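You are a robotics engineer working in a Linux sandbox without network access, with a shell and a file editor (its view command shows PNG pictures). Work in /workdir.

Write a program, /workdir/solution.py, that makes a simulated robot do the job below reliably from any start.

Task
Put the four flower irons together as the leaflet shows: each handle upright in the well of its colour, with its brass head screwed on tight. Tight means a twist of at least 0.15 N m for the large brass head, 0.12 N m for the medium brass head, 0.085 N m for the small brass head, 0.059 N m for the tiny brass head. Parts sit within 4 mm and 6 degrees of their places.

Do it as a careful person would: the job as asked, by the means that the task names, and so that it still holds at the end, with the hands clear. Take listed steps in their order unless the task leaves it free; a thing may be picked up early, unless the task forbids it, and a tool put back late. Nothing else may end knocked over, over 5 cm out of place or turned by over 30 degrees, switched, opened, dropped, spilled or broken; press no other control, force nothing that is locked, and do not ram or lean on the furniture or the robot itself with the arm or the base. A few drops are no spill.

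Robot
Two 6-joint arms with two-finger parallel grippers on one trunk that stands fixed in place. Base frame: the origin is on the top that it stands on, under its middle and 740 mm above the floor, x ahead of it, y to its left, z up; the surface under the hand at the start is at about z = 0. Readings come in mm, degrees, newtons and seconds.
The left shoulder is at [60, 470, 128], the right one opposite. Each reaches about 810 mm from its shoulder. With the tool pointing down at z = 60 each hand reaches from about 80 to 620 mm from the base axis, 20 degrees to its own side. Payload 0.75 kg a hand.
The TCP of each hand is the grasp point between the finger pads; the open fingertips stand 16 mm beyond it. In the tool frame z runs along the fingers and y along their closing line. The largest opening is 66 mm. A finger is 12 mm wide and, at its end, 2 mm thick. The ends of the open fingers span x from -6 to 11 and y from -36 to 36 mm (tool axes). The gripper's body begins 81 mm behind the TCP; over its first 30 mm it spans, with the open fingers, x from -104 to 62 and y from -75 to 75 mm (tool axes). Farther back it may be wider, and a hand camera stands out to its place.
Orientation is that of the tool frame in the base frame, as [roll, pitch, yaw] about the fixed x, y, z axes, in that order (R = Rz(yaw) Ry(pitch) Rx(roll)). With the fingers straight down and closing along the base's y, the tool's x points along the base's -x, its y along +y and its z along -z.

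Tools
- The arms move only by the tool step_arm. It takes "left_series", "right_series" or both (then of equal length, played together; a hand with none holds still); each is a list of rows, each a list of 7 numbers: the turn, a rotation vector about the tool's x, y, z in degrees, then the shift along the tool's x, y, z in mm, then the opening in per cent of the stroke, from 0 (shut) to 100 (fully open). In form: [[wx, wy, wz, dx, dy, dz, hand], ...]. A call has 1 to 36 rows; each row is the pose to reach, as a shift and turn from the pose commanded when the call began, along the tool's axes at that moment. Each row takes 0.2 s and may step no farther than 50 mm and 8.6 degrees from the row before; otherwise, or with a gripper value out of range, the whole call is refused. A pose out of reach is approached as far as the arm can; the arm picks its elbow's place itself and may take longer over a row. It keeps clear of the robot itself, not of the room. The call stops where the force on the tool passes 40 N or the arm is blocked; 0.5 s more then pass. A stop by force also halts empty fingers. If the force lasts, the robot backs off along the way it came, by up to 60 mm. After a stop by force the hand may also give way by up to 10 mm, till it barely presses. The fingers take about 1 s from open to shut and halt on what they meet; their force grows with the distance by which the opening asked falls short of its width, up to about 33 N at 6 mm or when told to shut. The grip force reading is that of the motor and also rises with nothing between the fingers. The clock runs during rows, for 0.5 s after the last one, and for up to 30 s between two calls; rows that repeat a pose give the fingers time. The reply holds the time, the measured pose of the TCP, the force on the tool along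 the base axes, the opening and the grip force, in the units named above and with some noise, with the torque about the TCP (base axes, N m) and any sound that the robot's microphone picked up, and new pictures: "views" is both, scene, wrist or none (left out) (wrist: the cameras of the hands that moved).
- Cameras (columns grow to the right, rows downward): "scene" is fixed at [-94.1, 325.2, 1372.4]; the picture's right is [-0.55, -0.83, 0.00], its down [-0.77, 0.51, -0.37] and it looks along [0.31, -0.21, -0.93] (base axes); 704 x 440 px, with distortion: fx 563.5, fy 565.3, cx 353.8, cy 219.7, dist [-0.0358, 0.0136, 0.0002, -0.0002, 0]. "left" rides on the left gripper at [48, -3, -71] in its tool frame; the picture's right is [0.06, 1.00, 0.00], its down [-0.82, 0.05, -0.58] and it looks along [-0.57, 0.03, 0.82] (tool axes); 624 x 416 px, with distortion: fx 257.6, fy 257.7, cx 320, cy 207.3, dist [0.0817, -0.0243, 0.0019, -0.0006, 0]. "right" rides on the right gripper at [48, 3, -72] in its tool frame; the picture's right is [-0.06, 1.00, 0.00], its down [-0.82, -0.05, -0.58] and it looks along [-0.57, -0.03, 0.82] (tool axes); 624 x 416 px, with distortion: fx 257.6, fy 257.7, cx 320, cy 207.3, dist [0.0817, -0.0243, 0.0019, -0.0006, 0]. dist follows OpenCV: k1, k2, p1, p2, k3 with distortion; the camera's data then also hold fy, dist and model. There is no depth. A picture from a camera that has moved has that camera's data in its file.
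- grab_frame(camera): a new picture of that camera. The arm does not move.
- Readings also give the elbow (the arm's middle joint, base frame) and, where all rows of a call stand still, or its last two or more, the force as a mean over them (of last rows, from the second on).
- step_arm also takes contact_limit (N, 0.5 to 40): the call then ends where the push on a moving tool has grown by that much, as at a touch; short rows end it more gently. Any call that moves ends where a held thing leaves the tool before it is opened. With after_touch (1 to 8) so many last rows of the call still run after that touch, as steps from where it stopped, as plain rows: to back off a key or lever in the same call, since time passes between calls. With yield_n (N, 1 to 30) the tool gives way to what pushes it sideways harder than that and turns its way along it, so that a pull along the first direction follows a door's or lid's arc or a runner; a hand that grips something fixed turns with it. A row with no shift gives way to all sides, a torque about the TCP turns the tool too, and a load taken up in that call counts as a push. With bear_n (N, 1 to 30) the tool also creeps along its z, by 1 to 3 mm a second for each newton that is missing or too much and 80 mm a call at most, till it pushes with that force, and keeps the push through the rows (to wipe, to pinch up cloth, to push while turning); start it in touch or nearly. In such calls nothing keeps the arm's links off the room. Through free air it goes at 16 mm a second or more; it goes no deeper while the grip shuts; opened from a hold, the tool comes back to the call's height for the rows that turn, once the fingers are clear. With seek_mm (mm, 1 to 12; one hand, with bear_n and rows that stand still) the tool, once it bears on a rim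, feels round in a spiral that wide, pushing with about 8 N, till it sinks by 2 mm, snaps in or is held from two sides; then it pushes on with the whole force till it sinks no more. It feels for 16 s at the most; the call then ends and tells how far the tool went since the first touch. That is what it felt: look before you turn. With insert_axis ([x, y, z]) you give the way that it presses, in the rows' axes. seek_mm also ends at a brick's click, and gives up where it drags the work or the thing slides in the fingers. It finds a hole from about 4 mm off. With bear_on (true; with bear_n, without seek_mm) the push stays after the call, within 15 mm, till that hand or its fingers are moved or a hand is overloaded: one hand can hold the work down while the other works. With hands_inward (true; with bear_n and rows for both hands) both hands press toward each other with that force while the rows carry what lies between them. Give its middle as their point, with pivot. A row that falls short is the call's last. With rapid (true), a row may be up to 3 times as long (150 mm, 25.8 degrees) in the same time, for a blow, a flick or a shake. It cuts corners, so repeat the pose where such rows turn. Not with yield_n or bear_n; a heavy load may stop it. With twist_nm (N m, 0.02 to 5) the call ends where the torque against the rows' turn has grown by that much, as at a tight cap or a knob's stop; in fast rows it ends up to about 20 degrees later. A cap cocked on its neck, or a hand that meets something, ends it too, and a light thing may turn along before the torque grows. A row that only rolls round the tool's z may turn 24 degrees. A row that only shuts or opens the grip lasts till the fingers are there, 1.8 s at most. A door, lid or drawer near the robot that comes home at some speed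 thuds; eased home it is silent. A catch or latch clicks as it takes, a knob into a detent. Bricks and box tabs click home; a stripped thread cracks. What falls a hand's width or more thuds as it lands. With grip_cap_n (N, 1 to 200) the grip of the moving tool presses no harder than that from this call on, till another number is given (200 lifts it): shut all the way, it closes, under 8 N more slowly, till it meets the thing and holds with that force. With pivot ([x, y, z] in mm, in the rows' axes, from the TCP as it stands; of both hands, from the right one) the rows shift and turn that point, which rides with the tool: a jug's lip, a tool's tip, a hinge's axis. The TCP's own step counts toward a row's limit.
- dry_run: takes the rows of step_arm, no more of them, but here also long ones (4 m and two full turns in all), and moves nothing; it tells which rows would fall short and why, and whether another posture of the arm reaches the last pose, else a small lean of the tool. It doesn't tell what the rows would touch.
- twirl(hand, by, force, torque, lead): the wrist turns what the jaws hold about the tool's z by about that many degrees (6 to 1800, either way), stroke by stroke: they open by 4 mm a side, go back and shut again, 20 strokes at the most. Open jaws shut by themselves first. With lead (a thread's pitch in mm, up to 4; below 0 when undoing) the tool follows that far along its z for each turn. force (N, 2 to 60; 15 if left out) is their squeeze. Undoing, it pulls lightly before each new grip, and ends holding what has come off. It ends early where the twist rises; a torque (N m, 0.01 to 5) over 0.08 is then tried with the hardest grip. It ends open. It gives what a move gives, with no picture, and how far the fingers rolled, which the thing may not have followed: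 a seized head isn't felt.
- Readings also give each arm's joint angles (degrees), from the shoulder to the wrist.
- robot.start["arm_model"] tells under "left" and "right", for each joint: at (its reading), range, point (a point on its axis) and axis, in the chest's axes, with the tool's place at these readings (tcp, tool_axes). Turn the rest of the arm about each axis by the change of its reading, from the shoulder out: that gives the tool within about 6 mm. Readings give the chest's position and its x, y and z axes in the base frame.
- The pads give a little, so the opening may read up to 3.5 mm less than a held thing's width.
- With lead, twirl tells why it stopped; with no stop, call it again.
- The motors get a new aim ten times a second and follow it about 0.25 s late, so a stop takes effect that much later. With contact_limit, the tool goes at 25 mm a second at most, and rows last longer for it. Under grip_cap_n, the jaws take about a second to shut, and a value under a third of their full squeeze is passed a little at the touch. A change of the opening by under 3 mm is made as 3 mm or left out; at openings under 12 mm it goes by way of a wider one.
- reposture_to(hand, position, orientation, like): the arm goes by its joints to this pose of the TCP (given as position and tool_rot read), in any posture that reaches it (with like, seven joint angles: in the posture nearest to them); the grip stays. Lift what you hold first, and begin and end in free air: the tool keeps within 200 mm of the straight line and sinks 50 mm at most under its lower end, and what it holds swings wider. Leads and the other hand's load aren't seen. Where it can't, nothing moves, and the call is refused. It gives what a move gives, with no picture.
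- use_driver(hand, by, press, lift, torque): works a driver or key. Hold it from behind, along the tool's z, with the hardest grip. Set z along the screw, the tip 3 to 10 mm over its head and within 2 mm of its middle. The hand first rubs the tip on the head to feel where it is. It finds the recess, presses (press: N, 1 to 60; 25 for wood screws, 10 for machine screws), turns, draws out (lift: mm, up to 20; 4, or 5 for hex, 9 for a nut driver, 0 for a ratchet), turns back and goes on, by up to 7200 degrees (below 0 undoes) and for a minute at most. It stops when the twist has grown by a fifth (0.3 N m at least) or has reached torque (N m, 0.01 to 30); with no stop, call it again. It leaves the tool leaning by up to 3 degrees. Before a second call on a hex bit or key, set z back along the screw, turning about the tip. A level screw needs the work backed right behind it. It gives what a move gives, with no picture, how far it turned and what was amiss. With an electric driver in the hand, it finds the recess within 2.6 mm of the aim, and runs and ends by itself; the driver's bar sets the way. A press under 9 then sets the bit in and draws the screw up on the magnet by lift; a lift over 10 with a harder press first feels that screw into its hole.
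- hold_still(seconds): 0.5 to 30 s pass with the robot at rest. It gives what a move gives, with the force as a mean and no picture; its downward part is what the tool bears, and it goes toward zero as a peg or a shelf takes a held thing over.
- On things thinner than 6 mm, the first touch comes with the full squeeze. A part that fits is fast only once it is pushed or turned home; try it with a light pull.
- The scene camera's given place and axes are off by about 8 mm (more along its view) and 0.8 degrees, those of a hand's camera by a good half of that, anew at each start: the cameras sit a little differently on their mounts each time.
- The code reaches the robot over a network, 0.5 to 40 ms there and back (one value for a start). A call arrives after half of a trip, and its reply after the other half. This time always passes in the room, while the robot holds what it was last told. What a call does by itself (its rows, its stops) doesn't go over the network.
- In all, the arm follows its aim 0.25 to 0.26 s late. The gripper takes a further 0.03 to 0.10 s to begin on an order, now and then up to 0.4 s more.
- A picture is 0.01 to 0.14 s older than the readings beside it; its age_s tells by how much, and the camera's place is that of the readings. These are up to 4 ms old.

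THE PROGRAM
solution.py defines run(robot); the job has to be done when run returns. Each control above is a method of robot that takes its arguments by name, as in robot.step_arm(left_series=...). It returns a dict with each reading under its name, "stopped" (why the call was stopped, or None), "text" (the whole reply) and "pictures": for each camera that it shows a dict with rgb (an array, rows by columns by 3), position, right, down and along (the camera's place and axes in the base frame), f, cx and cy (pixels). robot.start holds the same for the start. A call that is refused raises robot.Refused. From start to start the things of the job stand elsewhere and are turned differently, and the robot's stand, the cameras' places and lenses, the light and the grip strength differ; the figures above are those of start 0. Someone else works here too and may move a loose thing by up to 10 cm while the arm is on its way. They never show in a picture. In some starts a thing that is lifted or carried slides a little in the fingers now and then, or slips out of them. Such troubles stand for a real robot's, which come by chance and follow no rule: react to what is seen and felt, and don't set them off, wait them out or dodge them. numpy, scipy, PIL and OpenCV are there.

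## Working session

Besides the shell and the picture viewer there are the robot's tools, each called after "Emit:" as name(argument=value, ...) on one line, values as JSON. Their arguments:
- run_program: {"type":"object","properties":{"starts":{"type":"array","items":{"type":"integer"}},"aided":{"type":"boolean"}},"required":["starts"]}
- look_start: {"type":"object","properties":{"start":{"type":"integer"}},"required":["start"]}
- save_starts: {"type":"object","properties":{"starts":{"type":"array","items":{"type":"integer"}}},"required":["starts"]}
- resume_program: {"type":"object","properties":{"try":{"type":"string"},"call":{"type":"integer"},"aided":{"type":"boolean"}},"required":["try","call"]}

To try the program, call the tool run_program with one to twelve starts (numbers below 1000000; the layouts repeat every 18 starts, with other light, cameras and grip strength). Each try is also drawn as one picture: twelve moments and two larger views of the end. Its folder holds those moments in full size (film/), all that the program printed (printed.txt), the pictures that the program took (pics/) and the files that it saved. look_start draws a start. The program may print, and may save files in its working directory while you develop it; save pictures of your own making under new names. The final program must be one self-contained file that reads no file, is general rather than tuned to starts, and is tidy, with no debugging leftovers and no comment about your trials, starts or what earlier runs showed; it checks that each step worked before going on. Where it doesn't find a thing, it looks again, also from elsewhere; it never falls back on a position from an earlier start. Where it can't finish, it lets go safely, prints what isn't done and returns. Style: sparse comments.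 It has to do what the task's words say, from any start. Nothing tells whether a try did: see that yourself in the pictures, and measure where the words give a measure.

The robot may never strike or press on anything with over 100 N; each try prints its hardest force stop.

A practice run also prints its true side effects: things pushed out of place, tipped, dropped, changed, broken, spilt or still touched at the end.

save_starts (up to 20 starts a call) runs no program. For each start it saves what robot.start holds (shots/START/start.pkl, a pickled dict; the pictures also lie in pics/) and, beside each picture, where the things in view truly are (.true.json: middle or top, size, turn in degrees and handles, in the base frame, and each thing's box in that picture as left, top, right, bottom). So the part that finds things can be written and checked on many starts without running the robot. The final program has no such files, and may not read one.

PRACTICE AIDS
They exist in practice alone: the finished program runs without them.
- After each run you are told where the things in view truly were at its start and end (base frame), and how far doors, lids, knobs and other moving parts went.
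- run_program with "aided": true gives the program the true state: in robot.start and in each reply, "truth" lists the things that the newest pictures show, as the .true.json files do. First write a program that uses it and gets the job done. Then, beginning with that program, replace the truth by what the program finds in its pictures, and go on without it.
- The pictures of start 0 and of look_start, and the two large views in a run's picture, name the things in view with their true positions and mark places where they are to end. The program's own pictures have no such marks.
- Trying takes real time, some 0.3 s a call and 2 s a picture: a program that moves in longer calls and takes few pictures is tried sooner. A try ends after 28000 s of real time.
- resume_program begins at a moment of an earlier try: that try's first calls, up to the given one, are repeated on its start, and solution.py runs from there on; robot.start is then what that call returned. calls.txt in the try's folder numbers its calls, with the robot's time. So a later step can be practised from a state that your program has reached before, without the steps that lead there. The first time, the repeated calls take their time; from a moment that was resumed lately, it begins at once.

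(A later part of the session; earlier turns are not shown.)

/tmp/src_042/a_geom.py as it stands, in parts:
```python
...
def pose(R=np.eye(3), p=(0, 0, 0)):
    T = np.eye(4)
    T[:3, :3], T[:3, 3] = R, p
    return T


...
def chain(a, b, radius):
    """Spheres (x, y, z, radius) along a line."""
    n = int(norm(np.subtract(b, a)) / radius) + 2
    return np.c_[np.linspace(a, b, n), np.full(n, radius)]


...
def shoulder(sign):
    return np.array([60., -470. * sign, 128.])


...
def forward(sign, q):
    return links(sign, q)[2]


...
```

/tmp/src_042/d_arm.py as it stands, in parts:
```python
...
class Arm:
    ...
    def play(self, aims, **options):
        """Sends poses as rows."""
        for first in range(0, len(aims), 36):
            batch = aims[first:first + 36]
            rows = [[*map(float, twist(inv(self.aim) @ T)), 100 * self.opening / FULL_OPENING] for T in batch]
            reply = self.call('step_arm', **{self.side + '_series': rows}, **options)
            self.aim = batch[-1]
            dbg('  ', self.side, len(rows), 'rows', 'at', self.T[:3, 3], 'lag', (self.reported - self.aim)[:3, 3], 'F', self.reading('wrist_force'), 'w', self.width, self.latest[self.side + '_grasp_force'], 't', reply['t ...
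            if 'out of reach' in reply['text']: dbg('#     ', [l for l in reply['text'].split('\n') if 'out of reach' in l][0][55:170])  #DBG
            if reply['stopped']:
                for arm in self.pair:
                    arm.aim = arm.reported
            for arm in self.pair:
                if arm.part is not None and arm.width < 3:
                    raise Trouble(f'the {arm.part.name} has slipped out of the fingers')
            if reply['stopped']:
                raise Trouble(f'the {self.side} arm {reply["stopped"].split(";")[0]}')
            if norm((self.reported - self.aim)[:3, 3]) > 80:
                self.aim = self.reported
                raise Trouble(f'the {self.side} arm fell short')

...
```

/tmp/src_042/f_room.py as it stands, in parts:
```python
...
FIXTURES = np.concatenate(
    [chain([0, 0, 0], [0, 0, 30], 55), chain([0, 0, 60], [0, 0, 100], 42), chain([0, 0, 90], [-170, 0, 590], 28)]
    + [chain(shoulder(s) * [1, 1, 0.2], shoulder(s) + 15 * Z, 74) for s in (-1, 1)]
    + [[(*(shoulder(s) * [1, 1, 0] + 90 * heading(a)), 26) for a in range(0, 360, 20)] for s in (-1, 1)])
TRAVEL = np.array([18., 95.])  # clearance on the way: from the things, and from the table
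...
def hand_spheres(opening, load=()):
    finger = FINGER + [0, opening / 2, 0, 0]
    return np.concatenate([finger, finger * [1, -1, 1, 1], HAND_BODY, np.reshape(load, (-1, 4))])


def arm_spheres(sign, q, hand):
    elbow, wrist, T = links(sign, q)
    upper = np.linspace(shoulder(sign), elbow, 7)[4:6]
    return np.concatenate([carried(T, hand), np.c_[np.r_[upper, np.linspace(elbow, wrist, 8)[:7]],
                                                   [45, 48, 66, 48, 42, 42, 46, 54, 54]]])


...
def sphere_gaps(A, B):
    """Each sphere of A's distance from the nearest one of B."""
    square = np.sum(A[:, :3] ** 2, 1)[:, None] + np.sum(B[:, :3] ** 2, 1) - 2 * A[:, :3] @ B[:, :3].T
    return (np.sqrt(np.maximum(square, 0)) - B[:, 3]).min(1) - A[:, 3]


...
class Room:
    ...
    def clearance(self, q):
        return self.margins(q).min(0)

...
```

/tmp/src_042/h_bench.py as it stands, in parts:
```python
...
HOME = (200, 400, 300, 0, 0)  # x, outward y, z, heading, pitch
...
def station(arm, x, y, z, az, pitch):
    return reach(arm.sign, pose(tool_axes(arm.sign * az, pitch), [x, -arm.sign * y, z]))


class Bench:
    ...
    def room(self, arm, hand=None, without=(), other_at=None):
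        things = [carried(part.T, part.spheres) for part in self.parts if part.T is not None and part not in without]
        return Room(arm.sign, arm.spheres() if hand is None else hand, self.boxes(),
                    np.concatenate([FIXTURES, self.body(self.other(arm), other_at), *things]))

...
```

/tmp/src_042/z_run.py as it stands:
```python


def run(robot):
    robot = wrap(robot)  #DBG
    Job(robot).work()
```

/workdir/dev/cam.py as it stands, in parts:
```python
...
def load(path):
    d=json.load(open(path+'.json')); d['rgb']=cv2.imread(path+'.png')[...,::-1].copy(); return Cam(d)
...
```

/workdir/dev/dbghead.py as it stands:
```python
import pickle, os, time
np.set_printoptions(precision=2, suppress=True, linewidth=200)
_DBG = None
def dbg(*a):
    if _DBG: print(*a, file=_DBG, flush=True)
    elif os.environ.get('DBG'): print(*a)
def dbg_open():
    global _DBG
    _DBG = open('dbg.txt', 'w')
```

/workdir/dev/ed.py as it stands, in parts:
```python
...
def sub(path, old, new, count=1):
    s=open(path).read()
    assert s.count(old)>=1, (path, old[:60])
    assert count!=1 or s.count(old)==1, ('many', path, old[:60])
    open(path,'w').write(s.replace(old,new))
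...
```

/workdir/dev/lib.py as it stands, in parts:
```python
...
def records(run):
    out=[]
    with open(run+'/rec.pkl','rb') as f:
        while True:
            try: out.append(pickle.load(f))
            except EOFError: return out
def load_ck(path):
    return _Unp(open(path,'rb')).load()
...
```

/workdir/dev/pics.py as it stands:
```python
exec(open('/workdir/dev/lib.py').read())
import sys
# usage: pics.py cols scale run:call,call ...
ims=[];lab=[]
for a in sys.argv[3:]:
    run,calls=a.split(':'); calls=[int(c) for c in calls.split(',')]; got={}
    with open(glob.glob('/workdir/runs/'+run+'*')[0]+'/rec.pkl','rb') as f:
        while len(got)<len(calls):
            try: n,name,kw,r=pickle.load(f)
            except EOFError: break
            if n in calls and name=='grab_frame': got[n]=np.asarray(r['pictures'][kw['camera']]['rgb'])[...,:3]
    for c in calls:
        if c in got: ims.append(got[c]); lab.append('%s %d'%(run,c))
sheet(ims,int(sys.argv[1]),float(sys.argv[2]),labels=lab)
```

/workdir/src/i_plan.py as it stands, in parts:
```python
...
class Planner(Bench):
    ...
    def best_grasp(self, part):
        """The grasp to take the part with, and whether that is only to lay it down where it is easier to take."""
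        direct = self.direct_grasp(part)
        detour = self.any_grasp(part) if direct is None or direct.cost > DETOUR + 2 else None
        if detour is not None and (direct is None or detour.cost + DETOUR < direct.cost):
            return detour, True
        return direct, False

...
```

```bash
cd /workdir; grep -c 'an: row' runs/0[34]*_start*/dbg.txt | grep -v ':0'; grep -h 'an: row' runs/0[34]*_start*/dbg.txt | sed 's/row [0-9]*//g; s/short by.*//' | sort | uniq -c; sed -n 623,700p runs/042_start2005/dbg.txt | cut -c1-200; ls runs/042_start2005 | head -20; cat dev/dbgtail.py
```

```text
runs/042_start2005/dbg.txt:4
      4 #      an:  (: the arm would meet the robot's body; 
# pick medium head right cost 2.6 axis [-0.98  0.    0.17] tool z [-0.13 -0.01 -0.99] 50.0
   left 29 rows at [195.75 403.39 301.47] lag [-0.63 -0.08  2.53] F [ 1.4 -2.   2.4] w 41.6 0.1 t 468.7  
   right 3 rows at [296.9  -96.56 181.89] lag [ 0.14 -0.55  0.36] F [-0.2  0.1  0.9] w 50.2 0.0 t 469.8  {'grip_cap_n': 200}
   right 11 rows at [  83.28 -322.55   93.29] lag [ 3.46  3.56 -0.07] F [2.7 2.3 0.9] w 50.2 0.0 t 472.5  
   [call 267 picture {'camera': 'right'}]
      refit medium head 10 shift [ 0.19  1.76 -1.15] axis [-1.37 -0.62 -1.14] 58 0.79
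   right 6 rows at [  77.85 -326.17   62.21] lag [ 7.62  3.33 19.27] F [1.2 0.6 1.4] w 50.2 0.1 t 474.1  
#      an: row 5 (row 5: the arm would meet the robot's body; short by 11.0 mm and 1.0 degrees)
     settle [ 3.45 -1.98 17.64]
   [call 269 picture {'camera': 'right'}]
      refit medium head 10 shift [-0.01 -0.08 -2.01] axis [ 0.1  -0.28 -1.77] 61 0.82
   right 5 rows at [  76.97 -325.99   61.87] lag [12.86  8.6  60.62] F [-1.3  0.5  2.2] w 50.2 0.0 t 474.9  
#      an: row 1 (row 1: the arm would meet the robot's body; short by 9.0 mm and 0.0 degrees)
     settle [ 5.77 -0.92 42.95]
   right 7 rows at [  76.35 -325.88   63.92] lag [12.26  8.7  62.62] F [ 1.7 -0.2  1.8] w 50.2 0.1 t 476.8  
     settle [ 5.15 -0.81 45.01]
   right 8 rows at [  77.51 -326.34   65.84] lag [13.36  8.3  64.52] F [0.  0.7 2.4] w 50.2 0.0 t 478.9  
     settle [ 6.31 -1.27 46.92]
# TROUBLE the fingers missed the medium head 
   right 3 rows at [  76.81 -326.94   64.88] lag [12.66  7.7  63.62] F [-0.3  1.6  0.8] w 65.9 0.1 t 480.4  {'grip_cap_n': 200}
   right 6 rows at [  87.08 -321.99  145.03] lag [ 9.73  0.42 58.53] F [-0.1 -0.2 -2.3] w 65.9 0.1 t 482.1  
   right 15 rows at [ 218.68 -389.88  317.65] lag [ 5.87 -9.3  57.86] F [-1.9 -0.3 -4. ] w 65.9 0.0 t 485.6  
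   right 2 rows at [ 203.02 -406.47  342.8 ] lag [  6.23 -10.79  60.98] F [ 1.5 -0.1  2.9] w 65.9 0.1 t 486.6  
=== checkpoint step call 276
# search medium head [  70.91 -327.3    11.99]
   right 10 rows at [  96.26 -361.08  305.92] lag [ 8.41 -5.63 62.22] F [1.  1.3 3.3] w 65.9 0.0 t 489.2  
   [call 278 picture {'camera': 'right'}]
   right 31 rows at [ 186.8  -398.58  189.19] lag [ 7.47 -1.19 61.86] F [0.7 0.3 1.7] w 65.9 0.1 t 496.1  
   [call 280 picture {'camera': 'right'}]
   left 19 rows at [ 113.24 -144.08  161.77] lag [ 1.34  4.81 -1.72] F [-0.5  7.5 -0.9] w 41.6 0.0 t 500.6  
   [call 282 picture {'camera': 'left'}]
   candidate medium head [  70.6  -328.39   14.58] [-0.29  0.95 -0.14] 173 0.79 3
   candidate medium head [  70.57 -328.68   68.41] [-0.3   0.58 -0.76] 18 0.11 2
   candidate medium head [  91.73 -339.32   39.82] [-0.56  0.61 -0.56] 44 0.29 2
   candidate medium head [  81.3  -291.88   41.58] [ 0.45 -0.86  0.23] 21 0.09 3
#   candidate 0.68 3
   right 8 rows at [ 139.2  -316.79  155.47] lag [12.71  1.78 65.46] F [1.5 0.7 1.2] w 65.9 0.0 t 503.3  
   [call 284 picture {'camera': 'right'}]
   right 36 rows at [  59.53 -313.91  178.26] lag [10.91  2.69 65.47] F [-0.2  2.4  2.4] w 65.9 0.0 t 511.5  
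   [call 286 picture {'camera': 'right'}]
      refit medium head 10 shift [-6.17 -0.38 -8.11] axis [-5.36 -3.72 -7.76] 71 1.0
      refit medium head 10 shift [  4.18  -2.16 -14.79] axis [ 0.49 -0.68 -4.42] 69 1.0
#   verify medium head [  64.43 -328.76    6.47] [-0.38  0.88 -0.27] shares 1.00 1.00 apart [-10.35   1.78   6.68] skew 0.3 
      refit medium head 10 shift [ 1.27  2.08 11.62] axis [2.11 1.86 5.32] 119 0.86
=== checkpoint step call 286
# pick medium head right cost 2.5 axis [-0.98  0.    0.17] tool z [-0.13 -0.02 -0.99] 50.0
   left 19 rows at [198.88 397.63 304.6 ] lag [-0.41 -0.7   2.19] F [ 1.6 -0.1  2.8] w 41.6 0.0 t 516.6  
   right 3 rows at [  59.1  -314.28  177.36] lag [10.51  2.29 64.57] F [1.3 0.4 1.3] w 50.0 0.1 t 517.9  {'grip_cap_n': 200}
   right 19 rows at [  76.27 -335.67  117.25] lag [ 9.79  6.22 62.58] F [0.  2.2 0.7] w 50.0 0.0 t 522.2  
   [call 290 picture {'camera': 'right'}]
      refit medium head 10 shift [ 0.25  0.53 -0.72] axis [-0.6  -0.33 -0.83] 57 0.78
   right 9 rows at [  72.04 -343.12  100.72] lag [12.9   8.31 88.15] F [0.7 0.7 2.7] w 50.0 0.1 t 524.4  
#      an: row 7 (row 7: the arm would meet the robot's body; short by 8.0 mm and 0.0 degrees)
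# TROUBLE the right arm fell short 
   right 3 rows at [  71.1  -343.69   99.92] lag [-0.9 -0.6 -0.8] F [0.5 2.  0.5] w 65.9 0.1 t 525.7  {'grip_cap_n': 200}
   right 4 rows at [  71.2  -343.7    99.63] lag [ 5.21  2.35 -4.89] F [ 0.2 -0.2  2. ] w 65.9 0.1 t 526.4  
#      an: row 1 (row 1: the arm would meet the robot's body; short by 13.0 mm and 2.0 degrees)
   right 15 rows at [ 194.59 -412.4   291.11] lag [ -5.46 -17.28  -8.7 ] F [-1.   0.2 -3.4] w 65.9 0.1 t 530.0  
   right 1 rows at [ 201.7  -406.96  300.43] lag [ -7.18 -18.55  -7.85] F [-1.8  0.  -3.5] w 65.9 0.1 t 530.7  
=== checkpoint step call 295
# pick medium head right cost 1.6 axis [-1.    0.   -0.09] tool z [ 0.08 -0.24 -0.97] 50.0
   right 3 rows at [ 202.2  -407.    300.46] lag [ -6.68 -18.65  -7.85] F [-0.9 -3.  -3.3] w 50.0 0.0 t 532.8  {'grip_cap_n': 200}
   right 17 rows at [  65.32 -290.45   87.8 ] lag [ 7.29  2.75 -2.46] F [1.4 0.7 1.4] w 50.0 0.1 t 536.8  
   [call 298 picture {'camera': 'right'}]
      refit medium head 10 shift [ 0.17 -0.61 -1.03] axis [ 0.62  0.01 -1.1 ] 58 0.84
   right 6 rows at [  68.14 -314.02   44.56] lag [ 6.71  6.65 -1.97] F [-0.8  0.8  1.6] w 50.0 0.1 t 538.5  
     settle [0.02 4.1  1.14]
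   [call 300 picture {'camera': 'right'}]
      refit medium head 10 shift [-0.09  0.12 -2.44] axis [ 0.19 -0.3  -2.04] 63 0.89
   right 3 rows at [  70.35 -322.06   16.89] lag [ 7.01  8.79 -3.08] F [0.4 0.9 2.4] w 50.0 0.0 t 539.7  
     settle [ 0.33  1.85 -0.87]
   right 1 rows at [  70.45 -322.06   17.71] lag [ 7.78  7.54 -4.74] F [ 0.3  3.2 -1.1] w 50.0 0.0 t 540.4  
     settle [ 0.42  1.85 -0.05]
   right 3 rows at [  70.05 -321.84   18.05] lag [ 7.38  7.74 -4.44] F [-1.6  3.2  0.3] w 26.8 23.0 t 541.9  {'grip_cap_n': 200}
   right 6 rows at [  69.18 -327.     82.18] lag [ 7.55 -1.72 -7.89] F [ 0.  -0.5 -4.4] w 26.8 23.4 t 543.6  
   [call 305 picture {'camera': 'right'}]
      refit medium head 10 shift [-0.11 -0.33  1.06] axis [0.   0.36 0.01] 70 0.92
    hold [ 3.77 -0.33  8.83] [-1.    0.01 -0.08] slant 94.49728417615027 w 26.8 0.9210526315789473
calls.txt
ck_over_108.pkl
ck_over_314.pkl
ck_over_494.pkl
ck_over_714.pkl
ck_step_129.pkl
ck_step_211.pkl
ck_step_233.pkl
ck_step_263.pkl
ck_step_276.pkl
ck_step_286.pkl
ck_step_295.pkl
ck_step_338.pkl
ck_step_421.pkl
ck_step_426.pkl
ck_step_449.pkl
ck_step_475.pkl
ck_step_548.pkl
ck_step_629.pkl
ck_step_633.pkl

class Recorder:
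    def __init__(self, robot):
        self._r = robot; self.start = robot.start; self.Refused = robot.Refused; self.n = 0; self.truth = {}
        self._f = open('rec.pkl', 'wb'); self._keep('start', {}, robot.start)
    def _keep(self, name, kw, r):
        for t in r.get('truth', []) or []: self.truth[t['name']] = t
        pickle.dump((self.n, name, kw, r), self._f); self._f.flush()
    def __getattr__(self, name):
        def f(**kw):
            self.n += 1
            r = getattr(self._r, name)(**kw); self._keep(name, kw, r)
            if name == 'grab_frame': dbg('   [call %d picture %s]' % (self.n, kw))
            return r
        return f
    def __reduce__(self): return (_the_robot, ())
_ROBOT = None
def _the_robot(): return _ROBOT
class _Unp(pickle.Unpickler):
    def find_class(self, m, n):
        return globals()[n] if n in globals() and m.split('.')[0] not in ('numpy', 'scipy', 'builtins') else super().find_class(m, n)
def checkpoint(name, obj):
    import types, sys
    mod = types.ModuleType('ckpt'); sys.modules['ckpt'] = mod
    for k, v in list(globals().items()):
        if (isinstance(v, type) or k == '_the_robot') and getattr(v, '__module__', None) in (__name__, 'ckpt', 'builtins') and k[0] != '_' or k == '_the_robot':
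            v.__module__ = 'ckpt'; setattr(mod, k, v)
    pickle.dump((obj, _ROBOT.n, _ROBOT.truth), open('ck_%s_%d.pkl' % (name, _ROBOT.n), 'wb')); dbg('=== checkpoint', name, 'call', _ROBOT.n)
def restore(path):
    obj, n, truth = _Unp(open(path, 'rb')).load(); _ROBOT.n = n; _ROBOT.truth = truth
    return obj
def wrap(robot):
    global _ROBOT
    dbg_open(); _ROBOT = Recorder(robot)
    return _ROBOT
def true_offset(head, handle, T):
    t = _ROBOT.truth if _ROBOT else {}
    a, b = t.get(head.name.replace(' ', ' brass ')), t.get(handle.name.replace(' ', ' iron '))
    if not a or not b: return ''
    d = np.array(a['centre']) + (head.length - 29.25) * T[:3, 2] - np.array(b['centre']) - 66 * Z
    return 'TRUE %s tilts %s %s' % (d, a['tilt'], b['tilt'])
def true_turn(job, arm, head, handle):
    if not _ROBOT.truth: return ''
    arm.look(); t = _ROBOT.truth
    a, b = t.get(head.name.replace(' ', ' brass ')), t.get(handle.name.replace(' ', ' iron '))
    return 'TRUE head %s %s %s handle %s %s %s' % (a['centre'], a['yaw'], a['tilt'], b['centre'], b['yaw'], b['tilt'])
def true_place(part, T):
    t = (_ROBOT.truth if _ROBOT else {}).get(part.name.replace(' head', ' brass head').replace(' handle', ' iron handle'))
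    if not t: return ''
    return 'TRUE off %s at %s tilt %s' % ((apply(T, (29.3 if 'head' in part.name else 66) * Z) - t['centre']).round(), t['centre'], t['tilt'])
```

```bash
cd /workdir; export OMP_NUM_THREADS=1; cat > /tmp/t8.py <<'E'
exec(open('dev/lib.py').read())
np.set_printoptions(precision=1,suppress=True)
import sys
rec=records('runs/042_start2005')
for n,name,kw,r in rec:
    if 'out of reach' in r.get('text','') or n in (301,302,303):
        if n==268: print(r['text']); print(r.keys())
        q=np.delete(r['right_joint angles'],2); S=arm_spheres(1,q,hand_spheres(50))
        g=sphere_gaps(S,FIXTURES); k=g.argmin(); j=sphere_gaps(FIXTURES,S).argmin()
        T=forward(1,q)
        print(n,q,T[:3,0]*10,'gap',g[k].round(1),k-len(S),S[k],FIXTURES[j])
E
python3 /tmp/t8.py; python3 dev/pics.py 2 1 042_start2005:269,290; ls start0/pics
```

```text
t: 474.1
left_position: [193.2, 410.3, 299.6]
left_tool_rot: [178.0, 0.1, -178.4]
left_wrist_force: [1.5, -2.8, 2.1]
left_ft_torque: [-0.03, 0.05, -0.03]
left_width: 41.6
left_grasp_force: 0.1
left_joint angles: [26.6, -37.4, 0.0, 108.6, -1.9, 109.7, 27.6]
left_elbow: [-61.1, 530.1, 402.0]
right_position: [74.5, -333.6, 62.3]
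right_tool_rot: [171.2, -1.0, -72.3]
right_wrist_force: [1.2, 0.6, 1.4]
right_ft_torque: [-0.01, 0.01, 0.08]
right_width: 50.2
right_grasp_force: 0.1
right_joint angles: [74.1, -30.5, 0.0, 152.0, 7.5, 64.4, -37.1]
right_elbow: [31.9, -567.0, 417.0]
right hand out of reach, approached as far as the arm can: row 5 (row 5: the arm would meet the robot's body; short by 11.0 mm and 1.0 degrees)
right joints allow a turn about the tool's z of: [60.0, 0.0]
chest position: [-0.0, -0.0, 128.1]
chest axes: [[1.0, 0.0, 0.0], [0.0, 1.0, 0.0], [0.0, 0.0, 1.0]]
dict_keys(['stopped', 'text', 't', 'left_position', 'left_tool_rot', 'left_wrist_force', 'left_ft_torque', 'left_width', 'left_grasp_force', 'left_joint angles', 'left_elbow', 'right_position', 'right_tool_rot', 'right_wrist_force', 'right_ft_torque', 'right_width', 'right_grasp_force', 'right_joint angles', 'right_elbow', 'right hand out of reach, approached as far as the arm can', "right joints allow a turn about the tool's z of", 'chest position', 'chest axes', 'pictures'])
268 [ 74.1 -30.5 152.    7.5  64.4 -37.1] [ 3.  -9.5  0.2] gap 6.6 -13 [ 100.8 -373.7  146.4   24. ] [  60. -470.  143.   74.]
270 [ 74.  -30.2 152.    7.8  64.3 -37.5] [ 3.1 -9.5  0.2] gap 7.0 -13 [ 100.8 -373.3  145.7   24. ] [  60. -470.  143.   74.]
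291 [ 73.3 -36.  147.4   7.6  78.7 -38.2] [ 3.4 -9.4  0.6] gap 5.4 -13 [  99.6 -384.8  186.3   24. ] [  60. -470.  143.   74.]
293 [ 73.6 -36.1 147.7   7.6  78.4 -38. ] [ 3.4 -9.4  0.6] gap 4.2 -13 [  98.8 -385.3  185.    24. ] [  60. -470.  143.   74.]
301 [ 91.8 -11.1 149.8  -5.   58.7 -13.5] [ 3.1 -9.   3.1] gap 5.9 -127 [  48.7 -350.3    5.7    0. ] [  44.4 -381.4    0.    26. ]
302 [ 91.9 -11.4 149.8  -5.   58.9 -13.8] [ 3.1 -9.   3. ] gap 5.9 -127 [  48.6 -350.5    6.7    0. ] [  44.4 -381.4    0.    26. ]
303 [ 91.9 -11.7 149.9  -4.9  58.8 -13.9] [ 3.1 -9.   3. ] gap 6.1 -127 [  48.2 -350.3    7.     0. ] [  44.4 -381.4    0.    26. ]
000_left.json
000_left.png
000_right.json
000_right.png
000_scene.json
000_scene.png
```

View /workdir/start0/pics/000_scene.png

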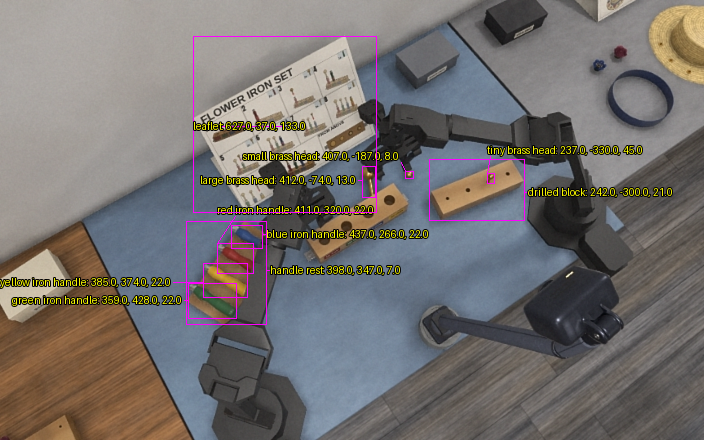

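```bash
cd /workdir; export OMP_NUM_THREADS=1; cat > /tmp/e2.py <<'E'
import sys; sys.path.insert(0,'dev')
from ed import *
sub('src/d_arm.py',"[:3, 3]) > 80:","[:3, 3]) > (19 if 'out of reach' in reply['text'] else 80):")
sub('src/f_room.py',"""    + [chain(shoulder(s) * [1, 1, 0.2], shoulder(s) + 15 * Z, 74) for s in (-1, 1)]
""","""    + [chain(shoulder(s) * [1, 1, 0.2], shoulder(s), 74) for s in (-1, 1)]
    + [[(*shoulder(s) + 30 * Z, 87)] for s in (-1, 1)]
""")
E
python3 /tmp/e2.py; dev/build.sh src/z_run.py; python3 - <<'E'
exec(open('dev/lib.py').read())
print(FIXTURES.shape)
job,n,truth=load_ck('runs/042_start2005/ck_step_263.pkl')
import time; t=time.time()
g,d=job.best_grasp(job.heads[1]); print(g.cost,d,g.pose[:3,2],time.time()-t)
for a in job.arms: print(job.room(a).clearance(station(a,*HOME)))
E
grep -h 'out of reach' runs/0[34]*_start*/calls.txt | head; head -5 runs/042_start2005/calls.txt; ls runs/042_start2005/ | grep ck_step | tr '\n' ' '
```

```text
(68, 4)
1.6542495599876201 False [ 0.08 -0.22 -0.97] 1.35768461227417
[ 45.17 268.16]
[ 45.17 268.16]
1 1.8 s step_arm
2 4.3 s step_arm
3 7.1 s step_arm
4 7.1 s grab_frame
5 10.0 s step_arm
ck_step_129.pkl ck_step_211.pkl ck_step_233.pkl ck_step_263.pkl ck_step_276.pkl ck_step_286.pkl ck_step_295.pkl ck_step_338.pkl ck_step_421.pkl ck_step_426.pkl ck_step_449.pkl ck_step_475.pkl ck_step_548.pkl ck_step_629.pkl ck_step_633.pkl ck_step_64.pkl ck_step_654.pkl ck_step_672.pkl ck_step_695.pkl ck_step_775.pkl ck_step_778.pkl ck_step_835.pkl ck_step_839.pkl ck_step_844.pkl ck_step_88.pkl 
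```

```bash
cd /workdir; export OMP_NUM_THREADS=1; python3 - <<'E'
exec(open('dev/lib.py').read())
for d in sorted(glob.glob('runs/04[012]_start*')):
    if not os.path.exists(d+'/rec.pkl'): print(d,'no rec'); continue
    with open(d+'/rec.pkl','rb') as f:
        while True:
            try: n,name,kw,r=pickle.load(f)
            except EOFError: break
            for l in r.get('text','').split('\n'):
                if 'out of reach' in l: print(d[5:],n,l[:6],l[55:170])
E
df -h /workdir | tail -1; du -sh runs
```

```text
042_start2005 268 right  an: row 5 (row 5: the arm would meet the robot's body; short by 11.0 mm and 1.0 degrees)
042_start2005 270 right  an: row 1 (row 1: the arm would meet the robot's body; short by 9.0 mm and 0.0 degrees)
042_start2005 291 right  an: row 7 (row 7: the arm would meet the robot's body; short by 8.0 mm and 0.0 degrees)
042_start2005 293 right  an: row 1 (row 1: the arm would meet the robot's body; short by 13.0 mm and 2.0 degrees)
/dev/vda        252G   17G   65G  21% /
15G	runs
```

Emit:
run_program(starts=[2005,2023,2013,2031])

```text
start 2005: the program ran to its end; ended at 1077 s after 729 calls; force stops 0; side effects: none; picture: runs/043_start2005/film.png
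truly, at the start (base frame, mm): red iron handle middle [339.0, 237.0, 22.0], turned -88.0 degrees; green iron handle middle [334.0, 357.0, 22.0], turned -88.0 degrees; blue iron handle middle [341.0, 177.0, 22.0], turned -88.0 degrees; yellow iron handle middle [336.0, 297.0, 22.0], turned -88.0 degrees; large brass head middle [320.0, -18.0, 13.0], turned -97.0 degrees; medium brass head middle [54.0, -300.0, 10.0], turned 107.0 degrees; small brass head middle [173.0, -68.0, 8.0], turned 63.0 degrees; tiny brass head middle [331.0, -351.0, 45.0], turned -62.0 degrees; leaflet middle [537.0, -30.0, 133.0], turned -90.0 degrees; handle rest middle [338.0, 267.0, 7.0], turned -88.0 degrees; drilled block middle [317.0, -324.0, 21.0], turned -62.0 degrees
truly, at the end (base frame, mm): red iron handle middle [232.0, 69.0, 76.0], turned -85.0 degrees; green iron handle middle [233.0, 3.0, 76.0], turned 104.0 degrees; blue iron handle middle [233.0, -62.0, 76.0], turned 167.0 degrees; yellow iron handle middle [233.0, -129.0, 76.0], turned -100.0 degrees; large brass head middle [232.0, 69.0, 182.0], turned -60.0 degrees; medium brass head middle [233.0, 2.0, 177.0], turned -81.0 degrees; small brass head middle [233.0, -63.0, 174.0], turned -82.0 degrees; tiny brass head middle [233.0, -129.0, 171.0], turned -48.0 degrees; drilled block middle [317.0, -324.0, 21.0], turned -62.0 degrees; handle rest middle [338.0, 264.0, 7.0], turned -88.0 degrees
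The large head is on the red handle, tightened with 0.22 N m.
The medium head is on the green handle, tightened with 0.21 N m.
The small head is on the blue handle, tightened with 0.18 N m.
The tiny head is on the yellow handle, tightened with 0.12 N m.

start 2023: the program ran to its end; ended at 1204 s after 790 calls; force stops 0; side effects: none; picture: runs/043_start2023/film.png
truly, at the start (base frame, mm): red iron handle middle [339.0, 237.0, 22.0], turned -88.0 degrees; green iron handle middle [334.0, 357.0, 22.0], turned -88.0 degrees; blue iron handle middle [341.0, 177.0, 22.0], turned -88.0 degrees; yellow iron handle middle [336.0, 297.0, 22.0], turned -88.0 degrees; large brass head middle [320.0, -18.0, 13.0], turned -97.0 degrees; medium brass head middle [54.0, -300.0, 10.0], turned 107.0 degrees; small brass head middle [173.0, -68.0, 8.0], turned 63.0 degrees; tiny brass head middle [331.0, -351.0, 45.0], turned -62.0 degrees; handle rest middle [338.0, 267.0, 7.0], turned -88.0 degrees; leaflet middle [537.0, -30.0, 133.0], turned -90.0 degrees; drilled block middle [317.0, -324.0, 21.0], turned -62.0 degrees
truly, at the end (base frame, mm): red iron handle middle [233.0, 69.0, 76.0], turned -86.0 degrees; green iron handle middle [233.0, 4.0, 76.0], turned -50.0 degrees; blue iron handle middle [234.0, -62.0, 76.0], turned 165.0 degrees; yellow iron handle middle [232.0, -130.0, 76.0], turned -99.0 degrees; large brass head middle [233.0, 70.0, 182.0], turned -55.0 degrees; medium brass head middle [234.0, 4.0, 177.0], turned -88.0 degrees; small brass head middle [234.0, -62.0, 174.0], turned -71.0 degrees; tiny brass head middle [232.0, -130.0, 171.0], turned 7.0 degrees; drilled block middle [317.0, -324.0, 21.0], turned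 -62.0 degrees; handle rest middle [337.0, 266.0, 7.0], turned -88.0 degrees
Trouble: the tiny head has turned in the fingers
The large head is on the red handle, tightened with 0.24 N m.
The medium head is on the green handle, tightened with 0.24 N m.
The small head is on the blue handle, tightened with 0.26 N m.
The tiny head is on the yellow handle, tightened with 0.14 N m.

start 2013: the program ran to its end; ended at 1429 s after 905 calls; force stops 0; side effects: none; picture: runs/043_start2013/film.png
truly, at the start (base frame, mm): red iron handle middle [290.0, 356.0, 22.0], turned -115.0 degrees; green iron handle middle [341.0, 464.0, 22.0], turned -115.0 degrees; blue iron handle middle [264.0, 302.0, 22.0], turned -115.0 degrees; yellow iron handle middle [315.0, 410.0, 22.0], turned -115.0 degrees; large brass head middle [391.0, -268.0, 13.0], turned 84.0 degrees; medium brass head middle [356.0, -69.0, 10.0], turned -180.0 degrees; small brass head middle [274.0, -95.0, 8.0], turned -154.0 degrees; tiny brass head middle [239.0, -302.0, 45.0], turned -94.0 degrees; handle rest middle [302.0, 383.0, 7.0], turned -115.0 degrees; leaflet middle [529.0, 43.0, 133.0], turned -88.0 degrees; drilled block middle [241.0, -272.0, 21.0], turned -94.0 degrees
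truly, at the end (base frame, mm): red iron handle middle [232.0, 168.0, 76.0], turned -66.0 degrees; green iron handle middle [233.0, 103.0, 76.0], turned -84.0 degrees; blue iron handle middle [232.0, 36.0, 76.0], turned 161.0 degrees; yellow iron handle middle [233.0, -28.0, 76.0], turned -45.0 degrees; large brass head middle [232.0, 168.0, 182.0], turned -49.0 degrees; medium brass head middle [232.0, 102.0, 177.0], turned -71.0 degrees; small brass head middle [232.0, 36.0, 174.0], turned -163.0 degrees; tiny brass head middle [233.0, -29.0, 171.0], turned -125.0 degrees; drilled block middle [241.0, -272.0, 21.0], turned -94.0 degrees; handle rest middle [302.0, 383.0, 7.0], turned -115.0 degrees; grey stock box middle [548.0, -380.0, 29.0], turned -88.0 degrees
Trouble: the small head is not on its handle
Trouble: the blue handle is not in its well
Trouble: the small head was not found
The large head is on the red handle, tightened with 0.20 N m.
The medium head is on the green handle, tightened with 0.17 N m.
The small head is on the blue handle, tightened with 0.18 N m.
The tiny head is on the yellow handle, tightened with 0.10 N m.

start 2031: the program ran to its end; ended at 1137 s after 777 calls; force stops 0; side effects: none; picture: runs/043_start2031/film.png
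truly, at the start (base frame, mm): red iron handle middle [290.0, 356.0, 22.0], turned -115.0 degrees; green iron handle middle [341.0, 464.0, 22.0], turned -115.0 degrees; blue iron handle middle [264.0, 302.0, 22.0], turned -115.0 degrees; yellow iron handle middle [315.0, 410.0, 22.0], turned -115.0 degrees; large brass head middle [391.0, -268.0, 13.0], turned 84.0 degrees; medium brass head middle [356.0, -69.0, 10.0], turned -180.0 degrees; small brass head middle [274.0, -95.0, 8.0], turned -154.0 degrees; tiny brass head middle [239.0, -302.0, 45.0], turned -94.0 degrees; leaflet middle [529.0, 43.0, 133.0], turned -88.0 degrees; handle rest middle [302.0, 383.0, 7.0], turned -115.0 degrees; drilled block middle [241.0, -272.0, 21.0], turned -94.0 degrees; grey stock box middle [548.0, -380.0, 29.0], turned -88.0 degrees
truly, at the end (base frame, mm): red iron handle middle [233.0, 168.0, 76.0], turned 143.0 degrees; green iron handle middle [233.0, 103.0, 76.0], turned -81.0 degrees; blue iron handle middle [233.0, 37.0, 76.0], turned -92.0 degrees; yellow iron handle middle [232.0, -28.0, 76.0], turned 134.0 degrees; large brass head middle [233.0, 168.0, 182.0], turned -62.0 degrees; medium brass head middle [232.0, 104.0, 177.0], turned -66.0 degrees; small brass head middle [233.0, 37.0, 174.0], turned -50.0 degrees; tiny brass head middle [233.0, -28.0, 171.0], turned -134.0 degrees; drilled block middle [241.0, -272.0, 21.0], turned -94.0 degrees; handle rest middle [302.0, 383.0, 7.0], turned -115.0 degrees; grey stock box middle [548.0, -380.0, 29.0], turned -88.0 degrees
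Trouble: the left arm stopped in row 2 (left hand): the held thing left the tool
The large head is on the red handle, tightened with 0.28 N m.
The medium head is on the green handle, tightened with 0.19 N m.
The small head is on the blue handle, tightened with 0.17 N m.
The tiny head is on the yellow handle, tightened with 0.14 N m.
```

```bash
cd /workdir; grep -n '^#' runs/043_start2013/dbg.txt | sed -n '/pick small head/,/pick yellow/p' | cut -c1-190
```

```text
859:# pick small head right cost 3.1 axis [-0.98  0.    0.17] tool z [-0.03  0.03 -1.  ] 35.0
877:# steady blue handle left cost 2.1977917735318524 tool z [-0.87 -0.32 -0.37]
885:# hover cost 1.4 tool z [-0.17  0.97 -0.18]
910:#   gauge [ 1.28 -0.25 14.26] bore [229.39  42.1  140.68] clues 3 res 0.4 tilt 0.5 
927:#      pecked [ 4.73  3.74 -5.74]
930:#      rise 0.1 F [ 1.1 -0.1 -8. ] lift 2.6 holder 0.0
932:#      rise 0.6 F [  0.6  -0.3 -10. ] lift 4.7 holder 0.0
959:# confirm small head (array([ 1.38,  3.9 , -0.44]), np.float64(1.9910499196101237))
961:# tighten small head left cost 1.2095160458110106 tool z [-0.  0. -1.]
962:# steady blue handle right cost 1.3369112652687336 tool z [-0.74  0.62 -0.26]
988:# TROUBLE the small head is not on its handle 
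994:# search small head [231.37  43.36 205.56]
1001:#   verify small head [236.48  29.96 200.7 ] [ 0.26 -0.45 -0.85] shares 0.96 0.76 apart [  6.55 -19.1   -0.96] skew 0.8 
1004:# pick small head right cost 1.0 axis [-0.91 -0.    0.42] tool z [-0.26  0.56 -0.79] 44.0
1028:# steady blue handle left cost 2.2987268523749838 tool z [-0.87 -0.32 -0.37]
1034:# TROUBLE the blue handle is not in its well 
1036:# lay down small head [ 399.16 -328.02   17.59]
1048:# search blue handle [229.79  38.45   8.77]
1061:#   verify blue handle [229.99  39.46  10.  ] [0. 0. 1.] shares 0.00 0.00 apart [0. 0. 0.] skew 0.0 
1073:#   candidate 0.24 3
1086:#   verify blue handle [ 301.38 -164.61   15.41] [ 0.52 -0.86 -0.02] shares 1.00 0.93 apart [-6.98  3.89 -8.86] skew 0.1 
1089:# pick blue handle right cost 1.4 axis [-0.97 -0.   -0.26] tool z [-0.23  0.18 -0.96] 42.8
1115:# hover cost 3.2 tool z [ 0.74  0.66 -0.08]
1182:# confirm blue handle (array([ 2.92, -1.4 , -2.  ]), np.float64(1.6554597380342686))
1184:# pick small head right cost 2.3 axis [-0.98  0.    0.17] tool z [-0.    0.07 -1.  ] 44.0
1191:# moved True [ 0.  0.  0. -0.  0.  0.]
1193:# search small head [ 402.89 -330.32   10.43]
1204:#   candidate 0.32 3
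1213:#   verify small head [369.14 -40.87  95.78] [-0.19 -0.94  0.28] shares 0.00 0.00 apart [0. 0. 0.] skew 0.0 
1214:#   candidate 0.28 3
1223:#   verify small head [370.45 -71.95 101.01] [-0.13 -0.95  0.27] shares 0.00 0.00 apart [0. 0. 0.] skew 0.0 
1224:#   candidate 0.28 3
1233:#   verify small head [ 372.76 -122.88  109.48] [-0.07 -0.96  0.26] shares 0.00 0.00 apart [0. 0. 0.] skew 0.0 
1260:#   candidate 0.28 15
1269:#   verify small head [327.46 398.87  93.76] [-0.7   0.3   0.65] shares 0.37 0.24 apart [15.46 12.6  48.27] skew 6.6 
1306:# TROUBLE the small head was not found 
1310:# search small head None
1318:#   verify small head [243.57  38.44 199.88] [-0.03 -0.18 -0.98] shares 0.69 0.97 apart [  1.27 -16.11  -2.88] skew 1.0 
1321:# tighten small head left cost 1.3416657681580673 tool z [-0.  0. -1.]
1322:# steady blue handle right cost 1.4639121690217083 tool z [-0.74  0.62 -0.26]
1372:#    stroke idle 0.043 twist 0.000 w 20.5 [239.54  49.35 213.97] 
1399:#    stroke idle 0.046 twist 0.000 w 20.5 [239.65  49.15 213.62] 
1423:#      checked 0.031096981366206235
1428:#    stroke idle 0.045 twist 0.000 w 20.5 [240.54  48.96 213.47] 
1448:#      checked 0.11409501954730952
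1449:#    stroke idle 0.050 twist 0.114 w 20.5 [239.91  49.18 212.48] 
1467:#      checked 0.18477588088577349
1468:#    stroke idle 0.049 twist 0.185 w 20.5 [239.06  48.45 213.35] 
1498:#    leans [ 8.2   7.88 -0.  ] [ 9.41  8.2  -0.  ] ['left', 'left']
1513:# lean blue handle [8.81 8.04 0.  ] 
1514:# steady blue handle right cost 1.5195151400487132 tool z [-0.74  0.62 -0.26]
1533:#    tipping [ 8.45  8.84 -0.  ] 
1546:#    tipping [-0.1  -0.52 -0.  ] 
1567:#    leans [-1.17 -1.04 -0.  ] [-0.64 -1.2  -0.  ] ['left', 'left']
1582:# lean blue handle [-0.91 -1.12  0.  ] 
1585:# pick yellow handle left cost 1.2 axis [-0.71  0.   -0.71] tool z [-0.68  0.21 -0.71] 42.8
```

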